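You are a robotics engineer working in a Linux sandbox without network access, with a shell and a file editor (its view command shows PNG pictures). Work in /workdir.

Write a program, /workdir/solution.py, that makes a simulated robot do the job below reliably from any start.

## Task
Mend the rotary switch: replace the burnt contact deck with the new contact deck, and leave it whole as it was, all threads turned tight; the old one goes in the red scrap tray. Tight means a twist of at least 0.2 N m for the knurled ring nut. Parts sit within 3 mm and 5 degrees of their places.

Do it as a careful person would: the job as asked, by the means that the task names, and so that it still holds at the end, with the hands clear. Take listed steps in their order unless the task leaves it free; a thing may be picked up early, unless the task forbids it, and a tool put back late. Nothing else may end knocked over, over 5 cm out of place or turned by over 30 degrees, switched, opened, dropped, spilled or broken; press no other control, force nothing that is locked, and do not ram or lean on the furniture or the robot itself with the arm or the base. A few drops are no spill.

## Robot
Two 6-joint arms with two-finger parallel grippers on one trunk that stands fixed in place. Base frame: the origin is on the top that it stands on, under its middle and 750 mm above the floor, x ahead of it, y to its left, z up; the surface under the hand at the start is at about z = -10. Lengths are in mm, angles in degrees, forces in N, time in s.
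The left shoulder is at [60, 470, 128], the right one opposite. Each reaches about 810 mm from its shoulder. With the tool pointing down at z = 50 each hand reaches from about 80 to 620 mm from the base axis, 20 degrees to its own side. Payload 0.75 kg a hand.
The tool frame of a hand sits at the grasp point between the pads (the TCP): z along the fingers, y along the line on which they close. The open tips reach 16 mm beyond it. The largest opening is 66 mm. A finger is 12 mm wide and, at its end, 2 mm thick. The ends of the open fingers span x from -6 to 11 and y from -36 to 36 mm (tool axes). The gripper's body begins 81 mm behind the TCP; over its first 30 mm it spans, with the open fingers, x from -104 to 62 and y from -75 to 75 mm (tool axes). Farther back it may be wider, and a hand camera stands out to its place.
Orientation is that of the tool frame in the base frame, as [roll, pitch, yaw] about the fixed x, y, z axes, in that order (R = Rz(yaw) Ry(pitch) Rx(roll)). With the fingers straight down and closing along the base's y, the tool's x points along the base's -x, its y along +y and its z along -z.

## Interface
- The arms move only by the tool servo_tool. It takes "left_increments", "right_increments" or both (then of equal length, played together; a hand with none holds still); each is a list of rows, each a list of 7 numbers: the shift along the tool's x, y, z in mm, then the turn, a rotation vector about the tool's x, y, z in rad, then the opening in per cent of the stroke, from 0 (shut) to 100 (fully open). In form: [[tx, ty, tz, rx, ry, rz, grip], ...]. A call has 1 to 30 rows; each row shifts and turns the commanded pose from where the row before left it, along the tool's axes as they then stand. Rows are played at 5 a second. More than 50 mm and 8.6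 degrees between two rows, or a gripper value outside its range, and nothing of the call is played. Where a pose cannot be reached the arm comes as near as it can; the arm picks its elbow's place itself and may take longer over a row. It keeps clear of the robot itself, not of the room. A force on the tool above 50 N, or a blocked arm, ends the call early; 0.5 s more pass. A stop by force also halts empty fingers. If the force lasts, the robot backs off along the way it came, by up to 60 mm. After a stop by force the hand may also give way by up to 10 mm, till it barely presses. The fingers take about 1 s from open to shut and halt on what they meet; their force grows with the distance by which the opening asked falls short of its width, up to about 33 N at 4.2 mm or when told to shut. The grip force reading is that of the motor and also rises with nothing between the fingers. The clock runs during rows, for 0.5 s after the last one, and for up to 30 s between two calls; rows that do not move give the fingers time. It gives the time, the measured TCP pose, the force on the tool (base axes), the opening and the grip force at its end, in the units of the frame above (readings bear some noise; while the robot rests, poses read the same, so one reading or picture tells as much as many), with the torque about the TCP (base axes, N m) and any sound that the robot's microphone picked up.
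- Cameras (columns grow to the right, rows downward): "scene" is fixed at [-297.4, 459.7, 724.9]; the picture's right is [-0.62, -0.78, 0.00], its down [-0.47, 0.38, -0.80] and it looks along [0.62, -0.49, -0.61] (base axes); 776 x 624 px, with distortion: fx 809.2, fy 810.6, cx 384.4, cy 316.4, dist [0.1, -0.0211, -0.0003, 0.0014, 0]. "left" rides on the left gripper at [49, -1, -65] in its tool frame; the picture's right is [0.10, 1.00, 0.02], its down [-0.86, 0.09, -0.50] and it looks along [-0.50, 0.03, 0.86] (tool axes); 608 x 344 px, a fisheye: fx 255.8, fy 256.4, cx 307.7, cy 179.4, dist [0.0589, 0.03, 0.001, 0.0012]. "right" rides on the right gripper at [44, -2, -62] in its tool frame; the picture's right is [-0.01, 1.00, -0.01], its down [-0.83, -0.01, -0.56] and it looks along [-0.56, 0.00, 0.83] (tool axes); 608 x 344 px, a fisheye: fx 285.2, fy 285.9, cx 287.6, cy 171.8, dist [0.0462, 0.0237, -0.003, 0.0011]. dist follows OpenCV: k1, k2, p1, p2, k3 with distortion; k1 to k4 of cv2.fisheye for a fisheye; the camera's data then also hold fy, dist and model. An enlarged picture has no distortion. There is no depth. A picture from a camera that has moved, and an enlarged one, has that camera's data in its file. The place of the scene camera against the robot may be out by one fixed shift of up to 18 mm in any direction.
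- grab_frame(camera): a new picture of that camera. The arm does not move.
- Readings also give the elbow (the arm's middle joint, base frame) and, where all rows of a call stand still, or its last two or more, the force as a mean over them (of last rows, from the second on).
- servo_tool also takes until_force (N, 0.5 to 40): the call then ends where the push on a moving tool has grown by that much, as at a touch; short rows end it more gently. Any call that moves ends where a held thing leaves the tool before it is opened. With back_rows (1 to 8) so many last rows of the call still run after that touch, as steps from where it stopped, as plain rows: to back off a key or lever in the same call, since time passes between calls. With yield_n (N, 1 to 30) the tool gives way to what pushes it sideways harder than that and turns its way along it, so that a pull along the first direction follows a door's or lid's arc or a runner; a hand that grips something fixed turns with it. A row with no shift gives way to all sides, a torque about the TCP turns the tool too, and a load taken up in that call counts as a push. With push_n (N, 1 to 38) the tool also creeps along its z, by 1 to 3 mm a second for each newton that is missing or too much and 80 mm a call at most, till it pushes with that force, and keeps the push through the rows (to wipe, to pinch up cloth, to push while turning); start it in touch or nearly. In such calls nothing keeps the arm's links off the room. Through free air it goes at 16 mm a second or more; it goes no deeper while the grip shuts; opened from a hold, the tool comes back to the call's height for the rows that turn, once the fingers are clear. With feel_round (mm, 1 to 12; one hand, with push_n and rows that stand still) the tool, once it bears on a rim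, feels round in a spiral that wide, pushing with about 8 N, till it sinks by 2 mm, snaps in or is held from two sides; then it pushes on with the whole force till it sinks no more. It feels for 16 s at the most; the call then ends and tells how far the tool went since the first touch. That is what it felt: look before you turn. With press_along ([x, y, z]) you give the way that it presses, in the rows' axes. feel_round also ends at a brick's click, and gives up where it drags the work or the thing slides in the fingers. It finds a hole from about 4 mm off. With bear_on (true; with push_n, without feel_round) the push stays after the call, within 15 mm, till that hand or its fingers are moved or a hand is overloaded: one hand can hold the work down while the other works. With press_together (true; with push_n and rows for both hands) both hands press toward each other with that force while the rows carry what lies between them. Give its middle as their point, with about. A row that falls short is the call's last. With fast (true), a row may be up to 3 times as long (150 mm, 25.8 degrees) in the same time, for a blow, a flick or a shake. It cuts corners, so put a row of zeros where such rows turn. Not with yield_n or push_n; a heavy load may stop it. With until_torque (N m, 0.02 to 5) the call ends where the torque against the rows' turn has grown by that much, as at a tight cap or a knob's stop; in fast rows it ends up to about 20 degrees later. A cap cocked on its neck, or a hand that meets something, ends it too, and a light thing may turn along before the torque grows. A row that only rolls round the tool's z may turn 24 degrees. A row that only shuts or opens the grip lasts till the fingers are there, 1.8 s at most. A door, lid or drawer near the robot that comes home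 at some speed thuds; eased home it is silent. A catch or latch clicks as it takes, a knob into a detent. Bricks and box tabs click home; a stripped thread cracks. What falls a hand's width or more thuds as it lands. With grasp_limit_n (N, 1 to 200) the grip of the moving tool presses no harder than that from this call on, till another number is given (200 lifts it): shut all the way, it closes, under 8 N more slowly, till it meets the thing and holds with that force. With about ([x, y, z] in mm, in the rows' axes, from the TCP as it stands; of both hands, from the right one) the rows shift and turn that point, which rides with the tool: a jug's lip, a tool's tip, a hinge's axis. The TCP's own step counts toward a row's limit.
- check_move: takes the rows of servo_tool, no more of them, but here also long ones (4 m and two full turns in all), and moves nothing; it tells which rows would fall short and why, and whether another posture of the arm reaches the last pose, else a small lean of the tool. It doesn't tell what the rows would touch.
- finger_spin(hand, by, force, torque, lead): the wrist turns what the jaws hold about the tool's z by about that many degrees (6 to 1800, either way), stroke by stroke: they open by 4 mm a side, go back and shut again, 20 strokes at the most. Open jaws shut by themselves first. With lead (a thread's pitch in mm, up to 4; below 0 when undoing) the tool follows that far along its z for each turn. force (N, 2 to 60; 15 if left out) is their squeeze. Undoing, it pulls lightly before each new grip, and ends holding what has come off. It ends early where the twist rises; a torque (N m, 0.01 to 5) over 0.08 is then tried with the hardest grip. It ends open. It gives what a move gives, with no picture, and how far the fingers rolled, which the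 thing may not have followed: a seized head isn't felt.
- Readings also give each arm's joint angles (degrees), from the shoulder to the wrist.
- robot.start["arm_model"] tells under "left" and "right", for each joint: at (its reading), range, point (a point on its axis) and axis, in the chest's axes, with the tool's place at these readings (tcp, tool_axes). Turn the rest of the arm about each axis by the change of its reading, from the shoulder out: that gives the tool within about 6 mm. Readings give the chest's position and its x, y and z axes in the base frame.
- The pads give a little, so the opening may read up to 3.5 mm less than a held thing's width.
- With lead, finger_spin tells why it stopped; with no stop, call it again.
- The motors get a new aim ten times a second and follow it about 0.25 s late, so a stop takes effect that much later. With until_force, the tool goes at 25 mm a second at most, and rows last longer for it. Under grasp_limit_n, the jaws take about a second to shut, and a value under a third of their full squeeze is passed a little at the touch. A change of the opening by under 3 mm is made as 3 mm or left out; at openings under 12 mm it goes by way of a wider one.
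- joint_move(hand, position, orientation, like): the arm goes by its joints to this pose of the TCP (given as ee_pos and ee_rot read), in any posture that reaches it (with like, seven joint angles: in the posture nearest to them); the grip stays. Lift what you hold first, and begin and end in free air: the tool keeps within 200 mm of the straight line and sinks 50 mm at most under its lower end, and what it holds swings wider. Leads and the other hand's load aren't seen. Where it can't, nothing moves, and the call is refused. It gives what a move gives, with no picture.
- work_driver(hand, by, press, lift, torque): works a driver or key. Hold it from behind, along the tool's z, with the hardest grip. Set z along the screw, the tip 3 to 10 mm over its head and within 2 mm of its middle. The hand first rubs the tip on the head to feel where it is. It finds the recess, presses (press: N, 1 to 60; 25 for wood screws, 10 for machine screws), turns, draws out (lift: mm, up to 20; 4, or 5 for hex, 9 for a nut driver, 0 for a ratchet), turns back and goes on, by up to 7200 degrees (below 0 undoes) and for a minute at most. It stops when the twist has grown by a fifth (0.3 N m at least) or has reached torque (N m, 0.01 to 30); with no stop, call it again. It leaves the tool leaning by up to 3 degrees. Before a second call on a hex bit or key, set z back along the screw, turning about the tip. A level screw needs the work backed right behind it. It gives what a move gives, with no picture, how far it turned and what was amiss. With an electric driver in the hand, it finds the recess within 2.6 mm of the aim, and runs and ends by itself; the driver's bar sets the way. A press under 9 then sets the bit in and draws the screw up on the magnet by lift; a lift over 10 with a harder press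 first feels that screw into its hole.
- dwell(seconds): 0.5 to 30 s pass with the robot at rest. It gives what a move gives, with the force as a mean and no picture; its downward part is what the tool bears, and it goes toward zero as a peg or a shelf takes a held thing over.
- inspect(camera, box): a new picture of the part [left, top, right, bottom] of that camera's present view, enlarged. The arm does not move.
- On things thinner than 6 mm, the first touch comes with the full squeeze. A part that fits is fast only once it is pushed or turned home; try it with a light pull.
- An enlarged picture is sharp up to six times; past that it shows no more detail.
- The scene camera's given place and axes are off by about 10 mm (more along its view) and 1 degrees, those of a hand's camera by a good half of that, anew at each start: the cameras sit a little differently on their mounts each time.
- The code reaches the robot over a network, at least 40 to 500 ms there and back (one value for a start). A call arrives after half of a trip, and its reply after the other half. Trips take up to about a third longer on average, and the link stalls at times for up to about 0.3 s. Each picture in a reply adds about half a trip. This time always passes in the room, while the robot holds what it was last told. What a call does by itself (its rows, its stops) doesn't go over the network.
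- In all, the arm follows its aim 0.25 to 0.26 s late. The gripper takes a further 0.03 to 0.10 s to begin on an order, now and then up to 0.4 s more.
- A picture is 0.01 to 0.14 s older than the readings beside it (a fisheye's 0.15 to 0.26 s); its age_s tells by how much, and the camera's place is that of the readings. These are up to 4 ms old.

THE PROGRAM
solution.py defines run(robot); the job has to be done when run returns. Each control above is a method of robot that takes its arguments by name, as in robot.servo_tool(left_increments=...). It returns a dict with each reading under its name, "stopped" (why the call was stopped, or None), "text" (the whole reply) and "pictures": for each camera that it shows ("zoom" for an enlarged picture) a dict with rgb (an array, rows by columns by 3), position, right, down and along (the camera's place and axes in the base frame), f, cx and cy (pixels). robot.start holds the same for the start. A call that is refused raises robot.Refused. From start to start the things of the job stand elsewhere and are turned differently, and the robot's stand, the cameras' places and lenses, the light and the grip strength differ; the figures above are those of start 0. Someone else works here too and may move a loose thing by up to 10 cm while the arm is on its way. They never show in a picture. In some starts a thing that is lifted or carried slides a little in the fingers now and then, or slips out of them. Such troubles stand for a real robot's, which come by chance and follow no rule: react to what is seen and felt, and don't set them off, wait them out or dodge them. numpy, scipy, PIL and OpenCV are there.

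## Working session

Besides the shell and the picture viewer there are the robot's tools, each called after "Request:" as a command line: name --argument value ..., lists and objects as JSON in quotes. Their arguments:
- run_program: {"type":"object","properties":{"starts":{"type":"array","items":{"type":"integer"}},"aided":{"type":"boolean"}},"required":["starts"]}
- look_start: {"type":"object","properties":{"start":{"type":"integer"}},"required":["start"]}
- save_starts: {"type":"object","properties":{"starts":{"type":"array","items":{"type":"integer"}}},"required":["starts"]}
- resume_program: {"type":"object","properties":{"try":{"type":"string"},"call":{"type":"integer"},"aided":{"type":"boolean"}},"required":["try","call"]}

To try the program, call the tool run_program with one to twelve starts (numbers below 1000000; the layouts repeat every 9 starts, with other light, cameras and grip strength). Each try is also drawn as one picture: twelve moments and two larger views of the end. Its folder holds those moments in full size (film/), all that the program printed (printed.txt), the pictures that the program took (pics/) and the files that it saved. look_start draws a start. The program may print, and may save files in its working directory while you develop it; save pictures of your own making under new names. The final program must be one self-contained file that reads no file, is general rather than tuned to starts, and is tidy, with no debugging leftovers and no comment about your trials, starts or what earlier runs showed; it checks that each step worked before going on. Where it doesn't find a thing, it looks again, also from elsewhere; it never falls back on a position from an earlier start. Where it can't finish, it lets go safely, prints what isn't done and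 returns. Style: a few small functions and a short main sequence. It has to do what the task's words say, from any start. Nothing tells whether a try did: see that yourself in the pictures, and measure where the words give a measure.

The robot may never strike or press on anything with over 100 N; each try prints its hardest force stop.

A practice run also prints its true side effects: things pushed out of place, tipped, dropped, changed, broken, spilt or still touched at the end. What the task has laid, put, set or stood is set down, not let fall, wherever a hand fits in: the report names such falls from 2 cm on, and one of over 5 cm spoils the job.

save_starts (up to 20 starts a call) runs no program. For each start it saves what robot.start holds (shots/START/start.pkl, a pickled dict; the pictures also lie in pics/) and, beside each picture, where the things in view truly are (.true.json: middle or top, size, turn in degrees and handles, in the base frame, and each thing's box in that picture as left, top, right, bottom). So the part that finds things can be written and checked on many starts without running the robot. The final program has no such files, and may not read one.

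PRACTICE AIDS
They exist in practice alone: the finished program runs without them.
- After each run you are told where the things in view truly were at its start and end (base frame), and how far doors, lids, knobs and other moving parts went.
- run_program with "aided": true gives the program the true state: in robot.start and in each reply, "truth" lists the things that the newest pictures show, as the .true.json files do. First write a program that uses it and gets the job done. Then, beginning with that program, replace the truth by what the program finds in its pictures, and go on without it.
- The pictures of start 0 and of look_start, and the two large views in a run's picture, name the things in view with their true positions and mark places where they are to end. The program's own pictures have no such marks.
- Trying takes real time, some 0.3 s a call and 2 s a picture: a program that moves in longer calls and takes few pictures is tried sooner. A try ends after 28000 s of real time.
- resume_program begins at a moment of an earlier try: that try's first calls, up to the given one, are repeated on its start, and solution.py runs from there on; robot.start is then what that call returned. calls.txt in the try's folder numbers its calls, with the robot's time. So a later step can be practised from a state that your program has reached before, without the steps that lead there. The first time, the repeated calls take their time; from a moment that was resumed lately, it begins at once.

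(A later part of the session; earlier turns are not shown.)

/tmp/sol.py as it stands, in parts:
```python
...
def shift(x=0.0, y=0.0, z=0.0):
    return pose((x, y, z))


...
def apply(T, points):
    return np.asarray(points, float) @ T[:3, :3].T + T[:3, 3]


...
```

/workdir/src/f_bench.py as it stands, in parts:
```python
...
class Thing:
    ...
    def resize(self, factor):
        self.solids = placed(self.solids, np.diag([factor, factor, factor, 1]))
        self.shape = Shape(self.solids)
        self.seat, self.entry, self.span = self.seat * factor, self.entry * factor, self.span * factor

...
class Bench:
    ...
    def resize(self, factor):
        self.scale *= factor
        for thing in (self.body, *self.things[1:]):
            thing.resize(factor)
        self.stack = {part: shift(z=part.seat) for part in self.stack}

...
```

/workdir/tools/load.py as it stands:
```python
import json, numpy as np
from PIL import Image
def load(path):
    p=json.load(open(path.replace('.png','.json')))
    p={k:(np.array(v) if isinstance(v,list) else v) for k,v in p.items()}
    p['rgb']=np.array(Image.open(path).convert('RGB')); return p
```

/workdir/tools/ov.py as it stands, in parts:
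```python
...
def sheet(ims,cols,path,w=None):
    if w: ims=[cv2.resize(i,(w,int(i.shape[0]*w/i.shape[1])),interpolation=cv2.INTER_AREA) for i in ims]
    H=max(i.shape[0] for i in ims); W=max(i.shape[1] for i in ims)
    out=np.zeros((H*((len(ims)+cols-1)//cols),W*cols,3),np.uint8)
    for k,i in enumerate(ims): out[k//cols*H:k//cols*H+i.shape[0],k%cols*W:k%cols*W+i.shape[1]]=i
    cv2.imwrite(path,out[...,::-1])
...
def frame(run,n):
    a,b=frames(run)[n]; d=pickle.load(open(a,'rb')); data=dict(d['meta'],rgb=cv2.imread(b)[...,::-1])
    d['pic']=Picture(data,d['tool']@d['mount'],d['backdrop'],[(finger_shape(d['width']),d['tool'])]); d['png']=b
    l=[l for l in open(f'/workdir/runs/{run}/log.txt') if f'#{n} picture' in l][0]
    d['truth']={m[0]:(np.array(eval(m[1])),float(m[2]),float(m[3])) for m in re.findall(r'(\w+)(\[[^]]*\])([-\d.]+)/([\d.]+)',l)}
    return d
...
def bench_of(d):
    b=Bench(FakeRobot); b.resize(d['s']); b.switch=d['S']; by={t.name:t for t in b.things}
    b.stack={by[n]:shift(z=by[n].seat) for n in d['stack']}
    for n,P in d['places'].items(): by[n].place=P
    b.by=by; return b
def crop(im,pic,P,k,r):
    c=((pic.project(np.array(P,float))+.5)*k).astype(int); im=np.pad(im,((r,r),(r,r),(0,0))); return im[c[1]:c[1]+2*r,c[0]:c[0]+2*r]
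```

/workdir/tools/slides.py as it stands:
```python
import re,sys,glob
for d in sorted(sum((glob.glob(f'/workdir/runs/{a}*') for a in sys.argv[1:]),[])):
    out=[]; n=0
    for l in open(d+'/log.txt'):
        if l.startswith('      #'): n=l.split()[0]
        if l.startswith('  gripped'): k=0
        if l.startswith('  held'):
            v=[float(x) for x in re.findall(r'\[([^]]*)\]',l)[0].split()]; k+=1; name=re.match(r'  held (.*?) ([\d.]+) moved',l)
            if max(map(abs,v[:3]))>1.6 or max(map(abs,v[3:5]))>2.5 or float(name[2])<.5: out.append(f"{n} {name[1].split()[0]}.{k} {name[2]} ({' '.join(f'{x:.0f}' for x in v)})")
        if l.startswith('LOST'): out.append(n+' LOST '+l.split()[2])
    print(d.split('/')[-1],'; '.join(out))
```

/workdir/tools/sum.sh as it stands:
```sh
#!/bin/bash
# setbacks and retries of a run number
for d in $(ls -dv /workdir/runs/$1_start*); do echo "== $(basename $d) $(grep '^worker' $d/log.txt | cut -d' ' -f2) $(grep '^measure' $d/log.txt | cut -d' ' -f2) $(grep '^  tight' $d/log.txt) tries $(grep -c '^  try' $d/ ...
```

Request:
run_program --starts '[27,28,29,30,31,32,33,34,35,36,37,38]' --aided true

```text
start 27: the program ran to its end; ended at 882 s after 684 calls; force stops 0; side effects: none; picture: runs/029_start27/film.png
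truly, at the start (base frame, mm): new contact deck middle [193.0, -26.0, -2.0], turned -24.0 degrees; scale plate middle [300.0, 106.0, 60.0], turned -82.0 degrees; knurled ring nut middle [300.0, 106.0, 71.0], turned -3.0 degrees; pointer knob middle [301.0, 106.0, 90.0], turned -82.0 degrees; burnt contact deck middle [300.0, 106.0, 48.0], turned -82.0 degrees; red scrap tray top [287.0, -186.0, -6.0], turned -86.0 degrees; switch leaflet middle [494.0, 223.0, 114.0], turned -85.0 degrees; red scrap tray middle [287.0, -186.0, 1.0], turned -86.0 degrees
truly, at the end (base frame, mm): new contact deck middle [300.0, 107.0, 48.0], turned -81.0 degrees; scale plate middle [300.0, 106.0, 60.0], turned -80.0 degrees; knurled ring nut middle [300.0, 106.0, 69.0], turned 74.0 degrees; pointer knob middle [301.0, 106.0, 90.0], turned -82.0 degrees; burnt contact deck middle [286.0, -188.0, 2.0], turned -177.0 degrees; red scrap tray top [287.0, -186.0, -6.0], turned -86.0 degrees; red scrap tray middle [287.0, -186.0, 1.0], turned -86.0 degrees; switch leaflet middle [494.0, 223.0, 114.0], turned -85.0 degrees

start 28: the program ran to its end; ended at 954 s after 740 calls; force stops 0; side effects: none; picture: runs/029_start28/film.png
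truly, at the start (base frame, mm): new contact deck middle [185.0, -53.0, 2.0], turned -48.0 degrees; scale plate middle [296.0, 90.0, 61.0], turned -84.0 degrees; knurled ring nut middle [296.0, 90.0, 72.0], turned -5.0 degrees; pointer knob middle [297.0, 90.0, 90.0], turned -84.0 degrees; burnt contact deck middle [296.0, 90.0, 50.0], turned -84.0 degrees; red scrap tray top [277.0, -198.0, -2.0], turned -100.0 degrees; red scrap tray middle [277.0, -198.0, 6.0], turned -100.0 degrees; switch leaflet middle [552.0, 61.0, 122.0], turned -89.0 degrees
truly, at the end (base frame, mm): new contact deck middle [296.0, 90.0, 50.0], turned -84.0 degrees; scale plate middle [296.0, 90.0, 61.0], turned -84.0 degrees; knurled ring nut middle [296.0, 90.0, 71.0], turned -37.0 degrees; pointer knob middle [297.0, 90.0, 90.0], turned -84.0 degrees; burnt contact deck middle [274.0, -204.0, 5.0], turned 171.0 degrees; red scrap tray top [277.0, -198.0, -2.0], turned -100.0 degrees; red scrap tray middle [277.0, -198.0, 6.0], turned -100.0 degrees; switch leaflet middle [552.0, 61.0, 122.0], turned -89.0 degrees

start 29: the program ran to its end; ended at 816 s after 631 calls; force stops 0; side effects: none; picture: runs/029_start29/film.png
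truly, at the start (base frame, mm): new contact deck middle [242.0, -172.0, -1.0], turned -74.0 degrees; scale plate middle [307.0, -19.0, 60.0], turned -104.0 degrees; knurled ring nut middle [307.0, -19.0, 70.0], turned -162.0 degrees; pointer knob middle [308.0, -19.0, 89.0], turned -104.0 degrees; burnt contact deck middle [307.0, -19.0, 48.0], turned -104.0 degrees; red scrap tray top [246.0, -361.0, -5.0], turned -79.0 degrees; red scrap tray middle [246.0, -361.0, 2.0], turned -79.0 degrees
truly, at the end (base frame, mm): new contact deck middle [307.0, -19.0, 48.0], turned -103.0 degrees; scale plate middle [307.0, -19.0, 60.0], turned -102.0 degrees; knurled ring nut middle [307.0, -19.0, 69.0], turned 41.0 degrees; pointer knob middle [308.0, -19.0, 89.0], turned -104.0 degrees; burnt contact deck middle [241.0, -364.0, 3.0], turned -169.0 degrees; red scrap tray top [246.0, -361.0, -5.0], turned -79.0 degrees; red scrap tray middle [246.0, -361.0, 2.0], turned -79.0 degrees; switch leaflet middle [533.0, 47.0, 132.0], turned -95.0 degrees

start 30: the program ran to its end; ended at 1112 s after 771 calls; force stops 0; side effects: none; picture: runs/029_start30/film.png
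truly, at the start (base frame, mm): new contact deck middle [114.0, -14.0, 5.0], turned -70.0 degrees; scale plate middle [305.0, 25.0, 65.0], turned -102.0 degrees; knurled ring nut middle [305.0, 25.0, 75.0], turned 155.0 degrees; pointer knob middle [306.0, 25.0, 94.0], turned -102.0 degrees; burnt contact deck middle [305.0, 25.0, 54.0], turned -102.0 degrees; red scrap tray top [335.0, -136.0, 2.0], turned -99.0 degrees; red scrap tray middle [335.0, -136.0, 10.0], turned -99.0 degrees; switch leaflet middle [592.0, 64.0, 121.0], turned -100.0 degrees
truly, at the end (base frame, mm): new contact deck middle [305.0, 25.0, 54.0], turned -102.0 degrees; scale plate middle [305.0, 26.0, 65.0], turned -100.0 degrees; knurled ring nut middle [305.0, 25.0, 75.0], turned -131.0 degrees; pointer knob middle [306.0, 25.0, 94.0], turned -102.0 degrees; burnt contact deck middle [336.0, -146.0, 9.0], turned 170.0 degrees; red scrap tray top [335.0, -136.0, 2.0], turned -99.0 degrees; red scrap tray middle [335.0, -136.0, 10.0], turned -99.0 degrees; switch leaflet middle [592.0, 64.0, 121.0], turned -100.0 degrees

start 31: the program ran to its end; ended at 895 s after 714 calls; force stops 0; side effects: none; picture: runs/029_start31/film.png
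truly, at the start (base frame, mm): new contact deck middle [176.0, -25.0, 2.0], turned -53.0 degrees; scale plate middle [240.0, 93.0, 66.0], turned -76.0 degrees; knurled ring nut middle [240.0, 93.0, 77.0], turned 163.0 degrees; pointer knob middle [240.0, 94.0, 97.0], turned -76.0 degrees; burnt contact deck middle [240.0, 93.0, 54.0], turned -76.0 degrees; red scrap tray top [369.0, -160.0, -2.0], turned -91.0 degrees; switch leaflet middle [440.0, 226.0, 132.0], turned -71.0 degrees; red scrap tray middle [369.0, -160.0, 5.0], turned -91.0 degrees
truly, at the end (base frame, mm): new contact deck middle [239.0, 93.0, 54.0], turned -76.0 degrees; scale plate middle [240.0, 93.0, 66.0], turned -74.0 degrees; knurled ring nut middle [240.0, 93.0, 76.0], turned 134.0 degrees; pointer knob middle [240.0, 94.0, 97.0], turned -77.0 degrees; burnt contact deck middle [365.0, -170.0, 6.0], turned 177.0 degrees; red scrap tray top [369.0, -160.0, -2.0], turned -91.0 degrees; switch leaflet middle [440.0, 226.0, 132.0], turned -71.0 degrees; red scrap tray middle [369.0, -160.0, 5.0], turned -91.0 degrees

start 32: the program ran to its end; ended at 1010 s after 752 calls; force stops 0; side effects: none; picture: runs/029_start32/film.png
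truly, at the start (base frame, mm): new contact deck middle [133.0, -4.0, 2.0], turned -87.0 degrees; scale plate middle [298.0, 71.0, 64.0], turned -86.0 degrees; knurled ring nut middle [298.0, 71.0, 75.0], turned -127.0 degrees; pointer knob middle [298.0, 71.0, 94.0], turned -86.0 degrees; burnt contact deck middle [298.0, 71.0, 52.0], turned -86.0 degrees; red scrap tray top [392.0, -260.0, -2.0], turned -68.0 degrees; switch leaflet middle [498.0, 184.0, 132.0], turned -69.0 degrees; red scrap tray middle [392.0, -260.0, 5.0], turned -68.0 degrees
truly, at the end (base frame, mm): new contact deck middle [298.0, 71.0, 52.0], turned -86.0 degrees; scale plate middle [298.0, 71.0, 64.0], turned -86.0 degrees; knurled ring nut middle [298.0, 71.0, 74.0], turned -36.0 degrees; pointer knob middle [298.0, 71.0, 94.0], turned -86.0 degrees; burnt contact deck middle [383.0, -261.0, 6.0], turned -160.0 degrees; red scrap tray top [392.0, -260.0, -2.0], turned -68.0 degrees; red scrap tray middle [392.0, -260.0, 5.0], turned -68.0 degrees; switch leaflet middle [498.0, 184.0, 132.0], turned -69.0 degrees

start 33: the program ran to its end; ended at 1207 s after 735 calls; force stops 0; side effects: none; picture: runs/029_start33/film.png
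truly, at the start (base frame, mm): new contact deck middle [200.0, -138.0, 4.0], turned -80.0 degrees; scale plate middle [310.0, 11.0, 64.0], turned -101.0 degrees; knurled ring nut middle [310.0, 11.0, 73.0], turned 38.0 degrees; pointer knob middle [311.0, 11.0, 93.0], turned -101.0 degrees; burnt contact deck middle [310.0, 11.0, 52.0], turned -101.0 degrees; red scrap tray top [435.0, -273.0, 0.0], turned -128.0 degrees; switch leaflet middle [477.0, 76.0, 134.0], turned -100.0 degrees; red scrap tray middle [435.0, -273.0, 8.0], turned -128.0 degrees
truly, at the end (base frame, mm): new contact deck middle [311.0, 10.0, 52.0], turned -102.0 degrees; scale plate middle [311.0, 12.0, 64.0], turned -100.0 degrees; knurled ring nut middle [310.0, 11.0, 73.0], turned -143.0 degrees; pointer knob middle [311.0, 11.0, 93.0], turned -101.0 degrees; burnt contact deck middle [438.0, -277.0, 8.0], turned 142.0 degrees; red scrap tray top [435.0, -273.0, 0.0], turned -128.0 degrees; red scrap tray middle [435.0, -273.0, 8.0], turned -128.0 degrees; switch leaflet middle [476.0, 76.0, 134.0], turned -99.0 degrees

start 34: the program ran to its end; ended at 937 s after 685 calls; force stops 0; side effects: none; picture: runs/029_start34/film.png
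truly, at the start (base frame, mm): new contact deck middle [119.0, -58.0, 4.0], turned -100.0 degrees; scale plate middle [326.0, 17.0, 65.0], turned -100.0 degrees; knurled ring nut middle [326.0, 17.0, 76.0], turned 168.0 degrees; pointer knob middle [327.0, 17.0, 94.0], turned -100.0 degrees; burnt contact deck middle [326.0, 17.0, 53.0], turned -100.0 degrees; red scrap tray top [364.0, -237.0, 0.0], turned -105.0 degrees; switch leaflet middle [506.0, 65.0, 134.0], turned -98.0 degrees; red scrap tray middle [364.0, -237.0, 8.0], turned -105.0 degrees
truly, at the end (base frame, mm): new contact deck middle [326.0, 17.0, 53.0], turned -100.0 degrees; scale plate middle [326.0, 17.0, 65.0], turned -100.0 degrees; knurled ring nut middle [326.0, 17.0, 74.0], turned -56.0 degrees; pointer knob middle [327.0, 17.0, 94.0], turned -100.0 degrees; burnt contact deck middle [364.0, -237.0, 8.0], turned 164.0 degrees; red scrap tray top [364.0, -237.0, 0.0], turned -105.0 degrees; red scrap tray middle [364.0, -237.0, 8.0], turned -105.0 degrees; switch leaflet middle [506.0, 65.0, 134.0], turned -98.0 degrees

start 35: the program ran to its end; ended at 859 s after 719 calls; force stops 0; side effects: none; picture: runs/029_start35/film.png
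truly, at the start (base frame, mm): new contact deck middle [248.0, -45.0, 1.0], turned -114.0 degrees; scale plate middle [292.0, 84.0, 61.0], turned -87.0 degrees; knurled ring nut middle [292.0, 84.0, 72.0], turned -58.0 degrees; pointer knob middle [293.0, 84.0, 90.0], turned -87.0 degrees; burnt contact deck middle [292.0, 84.0, 49.0], turned -87.0 degrees; red scrap tray top [411.0, -163.0, -3.0], turned -88.0 degrees; switch leaflet middle [485.0, 187.0, 122.0], turned -78.0 degrees; red scrap tray middle [411.0, -163.0, 5.0], turned -88.0 degrees
truly, at the end (base frame, mm): new contact deck middle [292.0, 84.0, 49.0], turned -85.0 degrees; scale plate middle [292.0, 85.0, 61.0], turned -85.0 degrees; knurled ring nut middle [292.0, 84.0, 70.0], turned -7.0 degrees; pointer knob middle [293.0, 84.0, 90.0], turned -87.0 degrees; burnt contact deck middle [414.0, -156.0, 5.0], turned -177.0 degrees; red scrap tray top [411.0, -163.0, -3.0], turned -88.0 degrees; switch leaflet middle [485.0, 187.0, 122.0], turned -78.0 degrees; red scrap tray middle [411.0, -163.0, 5.0], turned -88.0 degrees

start 36: the program ran to its end; ended at 908 s after 689 calls; force stops 0; side effects: none; picture: runs/029_start36/film.png
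truly, at the start (base frame, mm): new contact deck middle [193.0, -26.0, -2.0], turned -24.0 degrees; scale plate middle [300.0, 106.0, 60.0], turned -82.0 degrees; knurled ring nut middle [300.0, 106.0, 71.0], turned -3.0 degrees; pointer knob middle [301.0, 106.0, 90.0], turned -82.0 degrees; burnt contact deck middle [300.0, 106.0, 48.0], turned -82.0 degrees; red scrap tray top [287.0, -186.0, -6.0], turned -86.0 degrees; red scrap tray middle [287.0, -186.0, 1.0], turned -86.0 degrees; switch leaflet middle [494.0, 223.0, 114.0], turned -85.0 degrees
truly, at the end (base frame, mm): new contact deck middle [300.0, 106.0, 48.0], turned -82.0 degrees; scale plate middle [301.0, 106.0, 60.0], turned -82.0 degrees; knurled ring nut middle [300.0, 106.0, 69.0], turned 55.0 degrees; pointer knob middle [301.0, 106.0, 90.0], turned -82.0 degrees; burnt contact deck middle [285.0, -187.0, 2.0], turned -176.0 degrees; red scrap tray top [287.0, -186.0, -6.0], turned -86.0 degrees; red scrap tray middle [287.0, -186.0, 1.0], turned -86.0 degrees; switch leaflet middle [494.0, 223.0, 114.0], turned -85.0 degrees

start 37: the program ran to its end; ended at 951 s after 700 calls; force stops 0; side effects: none; picture: runs/029_start37/film.png
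truly, at the start (base frame, mm): new contact deck middle [185.0, -53.0, 2.0], turned -48.0 degrees; scale plate middle [296.0, 90.0, 61.0], turned -84.0 degrees; knurled ring nut middle [296.0, 90.0, 72.0], turned -5.0 degrees; pointer knob middle [297.0, 90.0, 90.0], turned -84.0 degrees; burnt contact deck middle [296.0, 90.0, 50.0], turned -84.0 degrees; red scrap tray top [277.0, -198.0, -2.0], turned -100.0 degrees; switch leaflet middle [552.0, 61.0, 122.0], turned -89.0 degrees; red scrap tray middle [277.0, -198.0, 6.0], turned -100.0 degrees
truly, at the end (base frame, mm): new contact deck middle [296.0, 89.0, 50.0], turned -84.0 degrees; scale plate middle [296.0, 90.0, 61.0], turned -84.0 degrees; knurled ring nut middle [296.0, 90.0, 71.0], turned -30.0 degrees; pointer knob middle [297.0, 90.0, 90.0], turned -84.0 degrees; burnt contact deck middle [275.0, -195.0, 5.0], turned 170.0 degrees; red scrap tray top [277.0, -198.0, -2.0], turned -100.0 degrees; red scrap tray middle [277.0, -198.0, 6.0], turned -100.0 degrees; switch leaflet middle [552.0, 61.0, 122.0], turned -89.0 degrees

start 38: the program ran to its end; ended at 892 s after 715 calls; force stops 0; side effects: none; picture: runs/029_start38/film.png
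truly, at the start (base frame, mm): new contact deck middle [242.0, -172.0, -1.0], turned -74.0 degrees; scale plate middle [307.0, -19.0, 60.0], turned -104.0 degrees; knurled ring nut middle [307.0, -19.0, 70.0], turned -162.0 degrees; pointer knob middle [308.0, -19.0, 89.0], turned -104.0 degrees; burnt contact deck middle [307.0, -19.0, 48.0], turned -104.0 degrees; red scrap tray top [246.0, -361.0, -5.0], turned -79.0 degrees; red scrap tray middle [246.0, -361.0, 2.0], turned -79.0 degrees
truly, at the end (base frame, mm): new contact deck middle [307.0, -18.0, 48.0], turned -102.0 degrees; scale plate middle [307.0, -19.0, 60.0], turned -102.0 degrees; knurled ring nut middle [307.0, -19.0, 69.0], turned 39.0 degrees; pointer knob middle [308.0, -19.0, 89.0], turned -104.0 degrees; burnt contact deck middle [243.0, -358.0, 3.0], turned -169.0 degrees; red scrap tray top [246.0, -357.0, -5.0], turned -79.0 degrees; red scrap tray middle [246.0, -357.0, 2.0], turned -79.0 degrees; switch leaflet middle [533.0, 47.0, 132.0], turned -95.0 degrees
```

```bash
cd /workdir && tools/sum.sh 029 | grep -v '^==' ; python tools/slides.py 029 | sed -E 's/#[0-9]+ ring.1 [^)]*\);? ?//' | grep '#'; cat > tools/nut.py <<'EOF'
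import re,sys,glob
rows=[]
for d in sum((glob.glob(f'/workdir/runs/{a}*') for a in sys.argv[1:]),[]):
    L=open(d+'/log.txt').read().split('\n'); out=[]; yaw=None; seq=[]
    for i,l in enumerate(L):
        m=re.search(r' nut\[[^]]*\]([-\d.]+)/',l)
        if m: yaw=float(m[1])
        if 'torque grew' in l: out=['stop',re.search(r'M \[.*, (.*?)\]',l)[1],'w',re.search(r' w ([\d.]+)',l)[1],'|']
        if l.startswith('     ramp'): out.append(l.split()[1])
        if l.startswith('  tight'): out.append('T'+l.split()[2]+' w'+re.search(r' w ([\d.]+)',L[i-2])[1])
    n=int(d.split('start')[1]); rows.append((n%9,n,d[-14:].split('/')[-1],yaw,' '.join(out)))
for r in sorted(rows): print(r[0],*r[2:])
EOF
python tools/nut.py 022 023 025 028 029 | cut -c1-190
```

```text
#223 take_off ring nut | SETBACK stopped in row 3 (left hand): the held thing left the tool; the commanded pose is now the measured one
#223 take_off ring nut | LOST ring nut [ 295.04   15.84  117.55 -105.93 -144.84   -0.4 ]
#374 put_on new deck | SETBACK the new deck is not where it was
#640 put_on knob | SETBACK the knob is not where it was
#498 screw_on ring nut | SETBACK the ring nut is not where it was
029_start28 #655 knob.1 0.81 (-0 0 -2 -0 -0 -0)
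029_start29 #312 burnt.2 0.49 (-0 0 -2 0 -1 -0); #350 new.2 0.95 (1 -0 -3 -0 -4 0); #579 knob.2 0.78 (-0 -0 -2 -1 0 -0)
029_start30 #223 LOST nut; #377 scale.2 0.97 (-0 0 -2 1 2 -1)
029_start34 #323 burnt.2 0.5 (0 0 -2 1 -2 -0); #443 scale.2 0.84 (-1 -0 -6 0 0 -0)
029_start35 #272 scale.2 0.85 (-0 -0 -7 -0 1 0); #400 new.2 0.93 (-0 -0 -2 -1 3 -0)
029_start37 #343 burnt.2 0.57 (-1 -0 1 0 3 0)
0 022_start9 -48.0 stop -0.54 w 27.0 | 0.58 T0.05 w28.3
0 025_start18 47.0 stop -0.4 w 25.5 | 0.46 T0.04 w27.5
0 029_start27 74.0 stop -0.22 w 25.7 | 0.51 T0.02 w25.7
0 029_start36 55.0 stop -0.53 w 25.8 | 0.4 0.33 0.33 0.25 0.24 0.25 0.42 T0.06 w25.8
1 022_start10 10.0 stop -0.49 w 24.8 | 0.26 0.2 0.11 0.19 0.55 T0.05 w24.8
1 023_start19 -7.0 stop -0.31 w 25.4 | 0.56 T0.06 w26.7
1 025_start19 -49.0 stop -0.35 w 25.0 | 0.46 T0.07 w26.7
1 029_start28 -37.0 stop -0.55 w 24.9 | 0.13 -0.05 0.03 0.23 0.4 0.55 T0.07 w24.9
1 029_start37 -30.0 stop -0.29 w 26.5 | 0.3 0.32 0.45 T0.06 w25.0
1 028_start100 -34.0 stop -0.27 w 24.8 | -0.02 -0.06 0.21 0.56 T0.06 w24.8
2 022_start11 134.0 stop -0.28 w 25.3 | 0.09 0.04 -0.01 0.15 0.45 T0.07 w25.3
2 023_start20 75.0 stop -0.23 w 25.5 | 0.52 T0.06 w27.1
2 029_start29 41.0 stop -0.21 w 26.2 | 0.29 0.27 0.19 0.07 0.27 0.46 T0.06 w25.1
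2 029_start38 39.0 stop -0.36 w 25.5 | 0.31 0.27 0.2 0.16 0.03 0.3 0.55 T0.05 w25.2
3 022_start12 58.0 
3 023_start12 -172.0 stop -0.29 w 24.9 | 0.03 0.15 0.38 0.36 0.42 T0.06 w24.9
3 025_start21 128.0 stop -0.49 w 25.1 | 0.38 0.38 0.26 0.27 0.23 0.1 -0.02 -0.02 0.15 0.34 0.41 T0.06 w26.7
3 029_start30 -131.0 stop -0.49 w 25.1 | 0.18 0.11 0.03 -0.01 0.13 0.39 0.62 T0.06 w25.1
3 028_start102 174.0 stop -0.17 w 25.2 | 0.28 0.25 0.18 0.17 0.08 0.06 -0.03 0.05 0.33 0.48 T0.03 w24.8
4 022_start13 -170.0 stop -0.1 w 27.1 | 0.18 0.4 0.55 T0.07 w26.6
4 023_start13 -169.0 stop -0.14 w 27.6 | 0.29 0.54 T0.07 w26.9
4 025_start22 -179.0 stop -0.3 w 26.6 | 0.09 -0.01 -0.07 0.07 0.31 0.64 T0.05 w26.6
4 029_start31 134.0 stop -0.41 w 28.1 | 0.44 T0.08 w28.5
5 022_start14 -3.0 stop -0.37 w 26.1 | 0.43 T0.03 w27.7
5 025_start23 -66.0 stop -0.35 w 27.5 | 0.57 T0.02 w25.8
5 029_start32 -36.0 stop -0.48 w 25.8 | 0.13 0.14 0.01 0.0 0.26 0.46 T0.05 w25.8
6 022_start15 -166.0 stop -0.35 w 24.8 | 0.31 0.52 T0.05 w24.8
6 023_start24 -112.0 stop -0.32 w 24.6 | 0.37 0.45 T0.05 w25.6
6 025_start24 -160.0 stop -0.33 w 26.6 | 0.38 0.43 T0.06 w25.0
6 029_start33 -143.0 stop -0.27 w 25.0 | 0.39 0.34 0.27 0.22 0.11 0.07 -0.07 0.09 0.21 0.4 0.42 T0.07 w26.6
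7 022_start16 -49.0 stop -0.37 w 25.2 | 0.42 T0.05 w27.3
7 023_start16 -50.0 stop -0.25 w 25.8 | 0.33 0.36 0.41 0.43 T0.05 w27.0
7 025_start25 -123.0 stop -0.5 w 25.6 | 0.02 0.01 0.22 0.41 0.59 T0.06 w25.6
7 029_start34 -56.0 stop -0.3 w 25.2 | 0.46 T0.05 w26.6
8 022_start17 39.0 stop -0.26 w 24.9 | 0.33 0.28 0.24 0.22 0.17 0.09 0.05 0.1 0.26 0.55 T0.01 w24.9
8 025_start26 -57.0 stop -0.2 w 25.9 | 0.66 T0.01 w26.2
8 029_start35 -7.0 stop -0.18 w 24.9 | 0.33 0.25 0.21 0.19 0.1 0.09 0.02 0.02 0.16 0.4 T0.03 w24.9
```

```bash
cd /workdir && cat > /tmp/nut2.py <<'EOF'
import re,sys,glob
rows={}
for d in sum((glob.glob(f'/workdir/runs/{a}*') for a in sys.argv[1:]),[]):
    L=open(d+'/log.txt').read().split('\n'); on=False; placed=None; yaw=None
    for l in L:
        m=re.search(r' nut\[[^]]*\]([-\d.]+)/',l)
        if m: yaw=float(m[1])
        if l.startswith('STEP screw_on'): on=True
        if on and l.startswith('  stroke') and placed is None: placed=yaw
    n=int(d.split('start')[1])
    if placed is not None: rows.setdefault(n%9,[]).append(f'{n}:{(placed-yaw+180)%360-180:.0f}')
for k in sorted(rows): print(k,*rows[k])
EOF
python /tmp/nut2.py 022 023 025 028 029
```

```text
0 9:-7 18:-40 36:-32 27:-42
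1 10:62 19:64 19:58 100:63 28:65 37:58
2 11:54 20:69 38:59 29:57
3 12:1 21:6 102:17 30:6
4 13:71 13:70 22:69 31:70
5 14:-61 23:-59 32:-63
6 15:-137 24:-145 24:175 33:-137
7 16:-73 16:-73 25:-64 34:-67
8 17:-14 26:7 35:-12
```

```bash
cd /workdir && for d in runs/029* runs/025_start25; do if grep -q "not where" $d/log.txt; then echo $d; grep -E '^(pick|seek|SETBACK|  look_at|  spindle)' $d/log.txt | grep -B2 -A6 "not where" | sed -E 's/ +/ /g' | cut -c1-150; fi; done; grep -h '^  look_at' runs/02[589]*/log.txt | sed -E 's/^  look_at (.*) ([0-9.]+) \[.*/\1 \2/' | python -c "
import sys,collections,numpy as np
D=collections.defaultdict(list)
for l in sys.stdin: w=l.split(); D[' '.join(w[:-1])].append(float(w[-1]))
for k,v in D.items(): print(k,len(v),np.sort(v)[:6],np.median(v))"
```

```text
runs/029_start31
 look_at new deck 0.93 [-14.33 14.11 4.99 -0.12 1.07 -1.2 ]
 look_at new deck 0.11 [ 51.44 -26.84 0.72 0. -0. -30. ]
SETBACK the new deck is not where it was
 spindle new deck 0.21 [-0.94 -0.99 -5.59 0.3 -0.06 0.03]
 spindle new deck 0.21 [-0.94 -0.99 -5.59 0.3 -0.06 0.03]
seek new deck 0.0 None None
seek new deck 0.8 left [124.34 8.78 0.47 -0.18 0. -51.19]
pick left new deck 0 [124.34 8.78 0.47 -0.18 0. -51.19]
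 look_at new deck 0.91 [-4.76 3.77 2.55 0.17 0.72 1.73]
runs/029_start32
pick left knob 90 [180.02 114.79 -1.63 0.03 0.21 -89.99]
 look_at knob 0.39 [ -47.7 47.72 -0.03 0. -0. -150. ]
SETBACK the knob is not where it was
 spindle knob 0.11 [-0.63 -0.47 11.73 0.21 -0.23 -2.79]
 spindle knob 0.23 [-0.21 -0.12 -2.52 -0.15 -0.02 89.96]
seek knob 0.0 None None
seek knob 0.88 left [137.18 197.95 0.09 -0.03 -0.02 -70.38]
pick left knob 90 [137.18 197.95 0.09 -0.03 -0.02 -70.38]
 look_at knob 0.83 [ 0.59 -2.26 -1.36 -0.22 -0.28 0.3 ]
runs/029_start37
pick left ring nut 90 [ 291.43 213.44 -2.45 -0.05 -0.03 -139.71]
 look_at ring nut 0.12 [42.81 20.46 -0.04 0. 0. 0. ]
SETBACK the ring nut is not where it was
 spindle ring nut 0.24 [ 0.66 0.25 22.08 -0.05 0.09 0.1 ]
 spindle ring nut 0.24 [ 0.66 0.25 22.08 -0.05 0.09 0.1 ]
seek ring nut 0.0 None None
seek ring nut 0.86 left [342.91 179.52 0.03 -0.01 -0. 160. ]
pick left ring nut 90 [ 342.91 179.52 0.03 0.01 0. -170. ]
 look_at ring nut 0.82 [-0.55 -2.95 -2.23 -0.05 0.16 0.4 ]
runs/025_start25
pick left new deck 0 [119.82 -55.76 1.11 -0.03 0.21 -99.31]
 look_at new deck 0.13 [ 50.85 -40.09 -0.18 -0.01 -0. 59.69]
SETBACK the new deck is not where it was
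 spindle new deck 0.19 [-0.87 -1.14 -3.65 0.36 -0.13 0.24]
 spindle new deck 0.24 [-0.93 -1.57 -2.76 0.38 -0.64 90.13]
seek new deck 0.0 None None
seek new deck 0.82 right [ 195.56 -105.74 0.06 -0.07 -0.02 -99.69]
pick right new deck 180 [ 195.56 -105.74 0.06 -0.07 -0.02 -99.69]
 look_at new deck 0.93 [-8.63 1.42 1.99 0.04 -0.66 0.63]
burnt deck 27 [0.65 0.65 0.66 0.67 0.67 0.68] 0.72
scrap tray 44 [0.65 0.66 0.67 0.67 0.68 0.68] 0.825
new deck 56 [0.11 0.13 0.81 0.84 0.84 0.84] 0.9
scale plate 46 [0.63 0.68 0.69 0.7  0.72 0.76] 0.82
ring nut 45 [0.12 0.69 0.72 0.74 0.74 0.76] 0.8
knob 45 [0.39 0.8  0.83 0.83 0.83 0.83] 0.87
```

```bash
cd /workdir
mkdir -p old/v5 && cp src/*.py old/v5/ && cat > /tmp/v.py <<'EOF'
import sys; sys.path.insert(0,'/workdir/tools')
from ov import *
ims=[]
for run in ('029_start27','029_start29'):
    n=0; picks=[]
    for l in open(f'/workdir/runs/{run}/log.txt'):
        if 'picture' in l: n=int(l.split()[0][1:])
        if l.startswith(('  spindle ring','  held ring','  look_at ring')) and n not in picks: picks.append(n)
    for n in [picks[i] for i in (0,1,4,-1)]:
        d=frame(run,n); b=bench_of(d); nut=b.nut
        T=d['tool']@d['grip'] if d['load'] else (b.switch@shift(z=nut.seat+3) if 'ring nut' in d['stack'] else shift(*d['tool'][:2,3]))
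        ims.append(crop(cv2.resize(cv2.imread(d['png'])[...,::-1],None,fx=1.5,fy=1.5,interpolation=cv2.INTER_CUBIC),d['pic'],apply(T,(0,0,6)),1.5,150))
sheet(ims,4,'/tmp/a.png')
EOF
python /tmp/v.py
```

```text
(no output)
```

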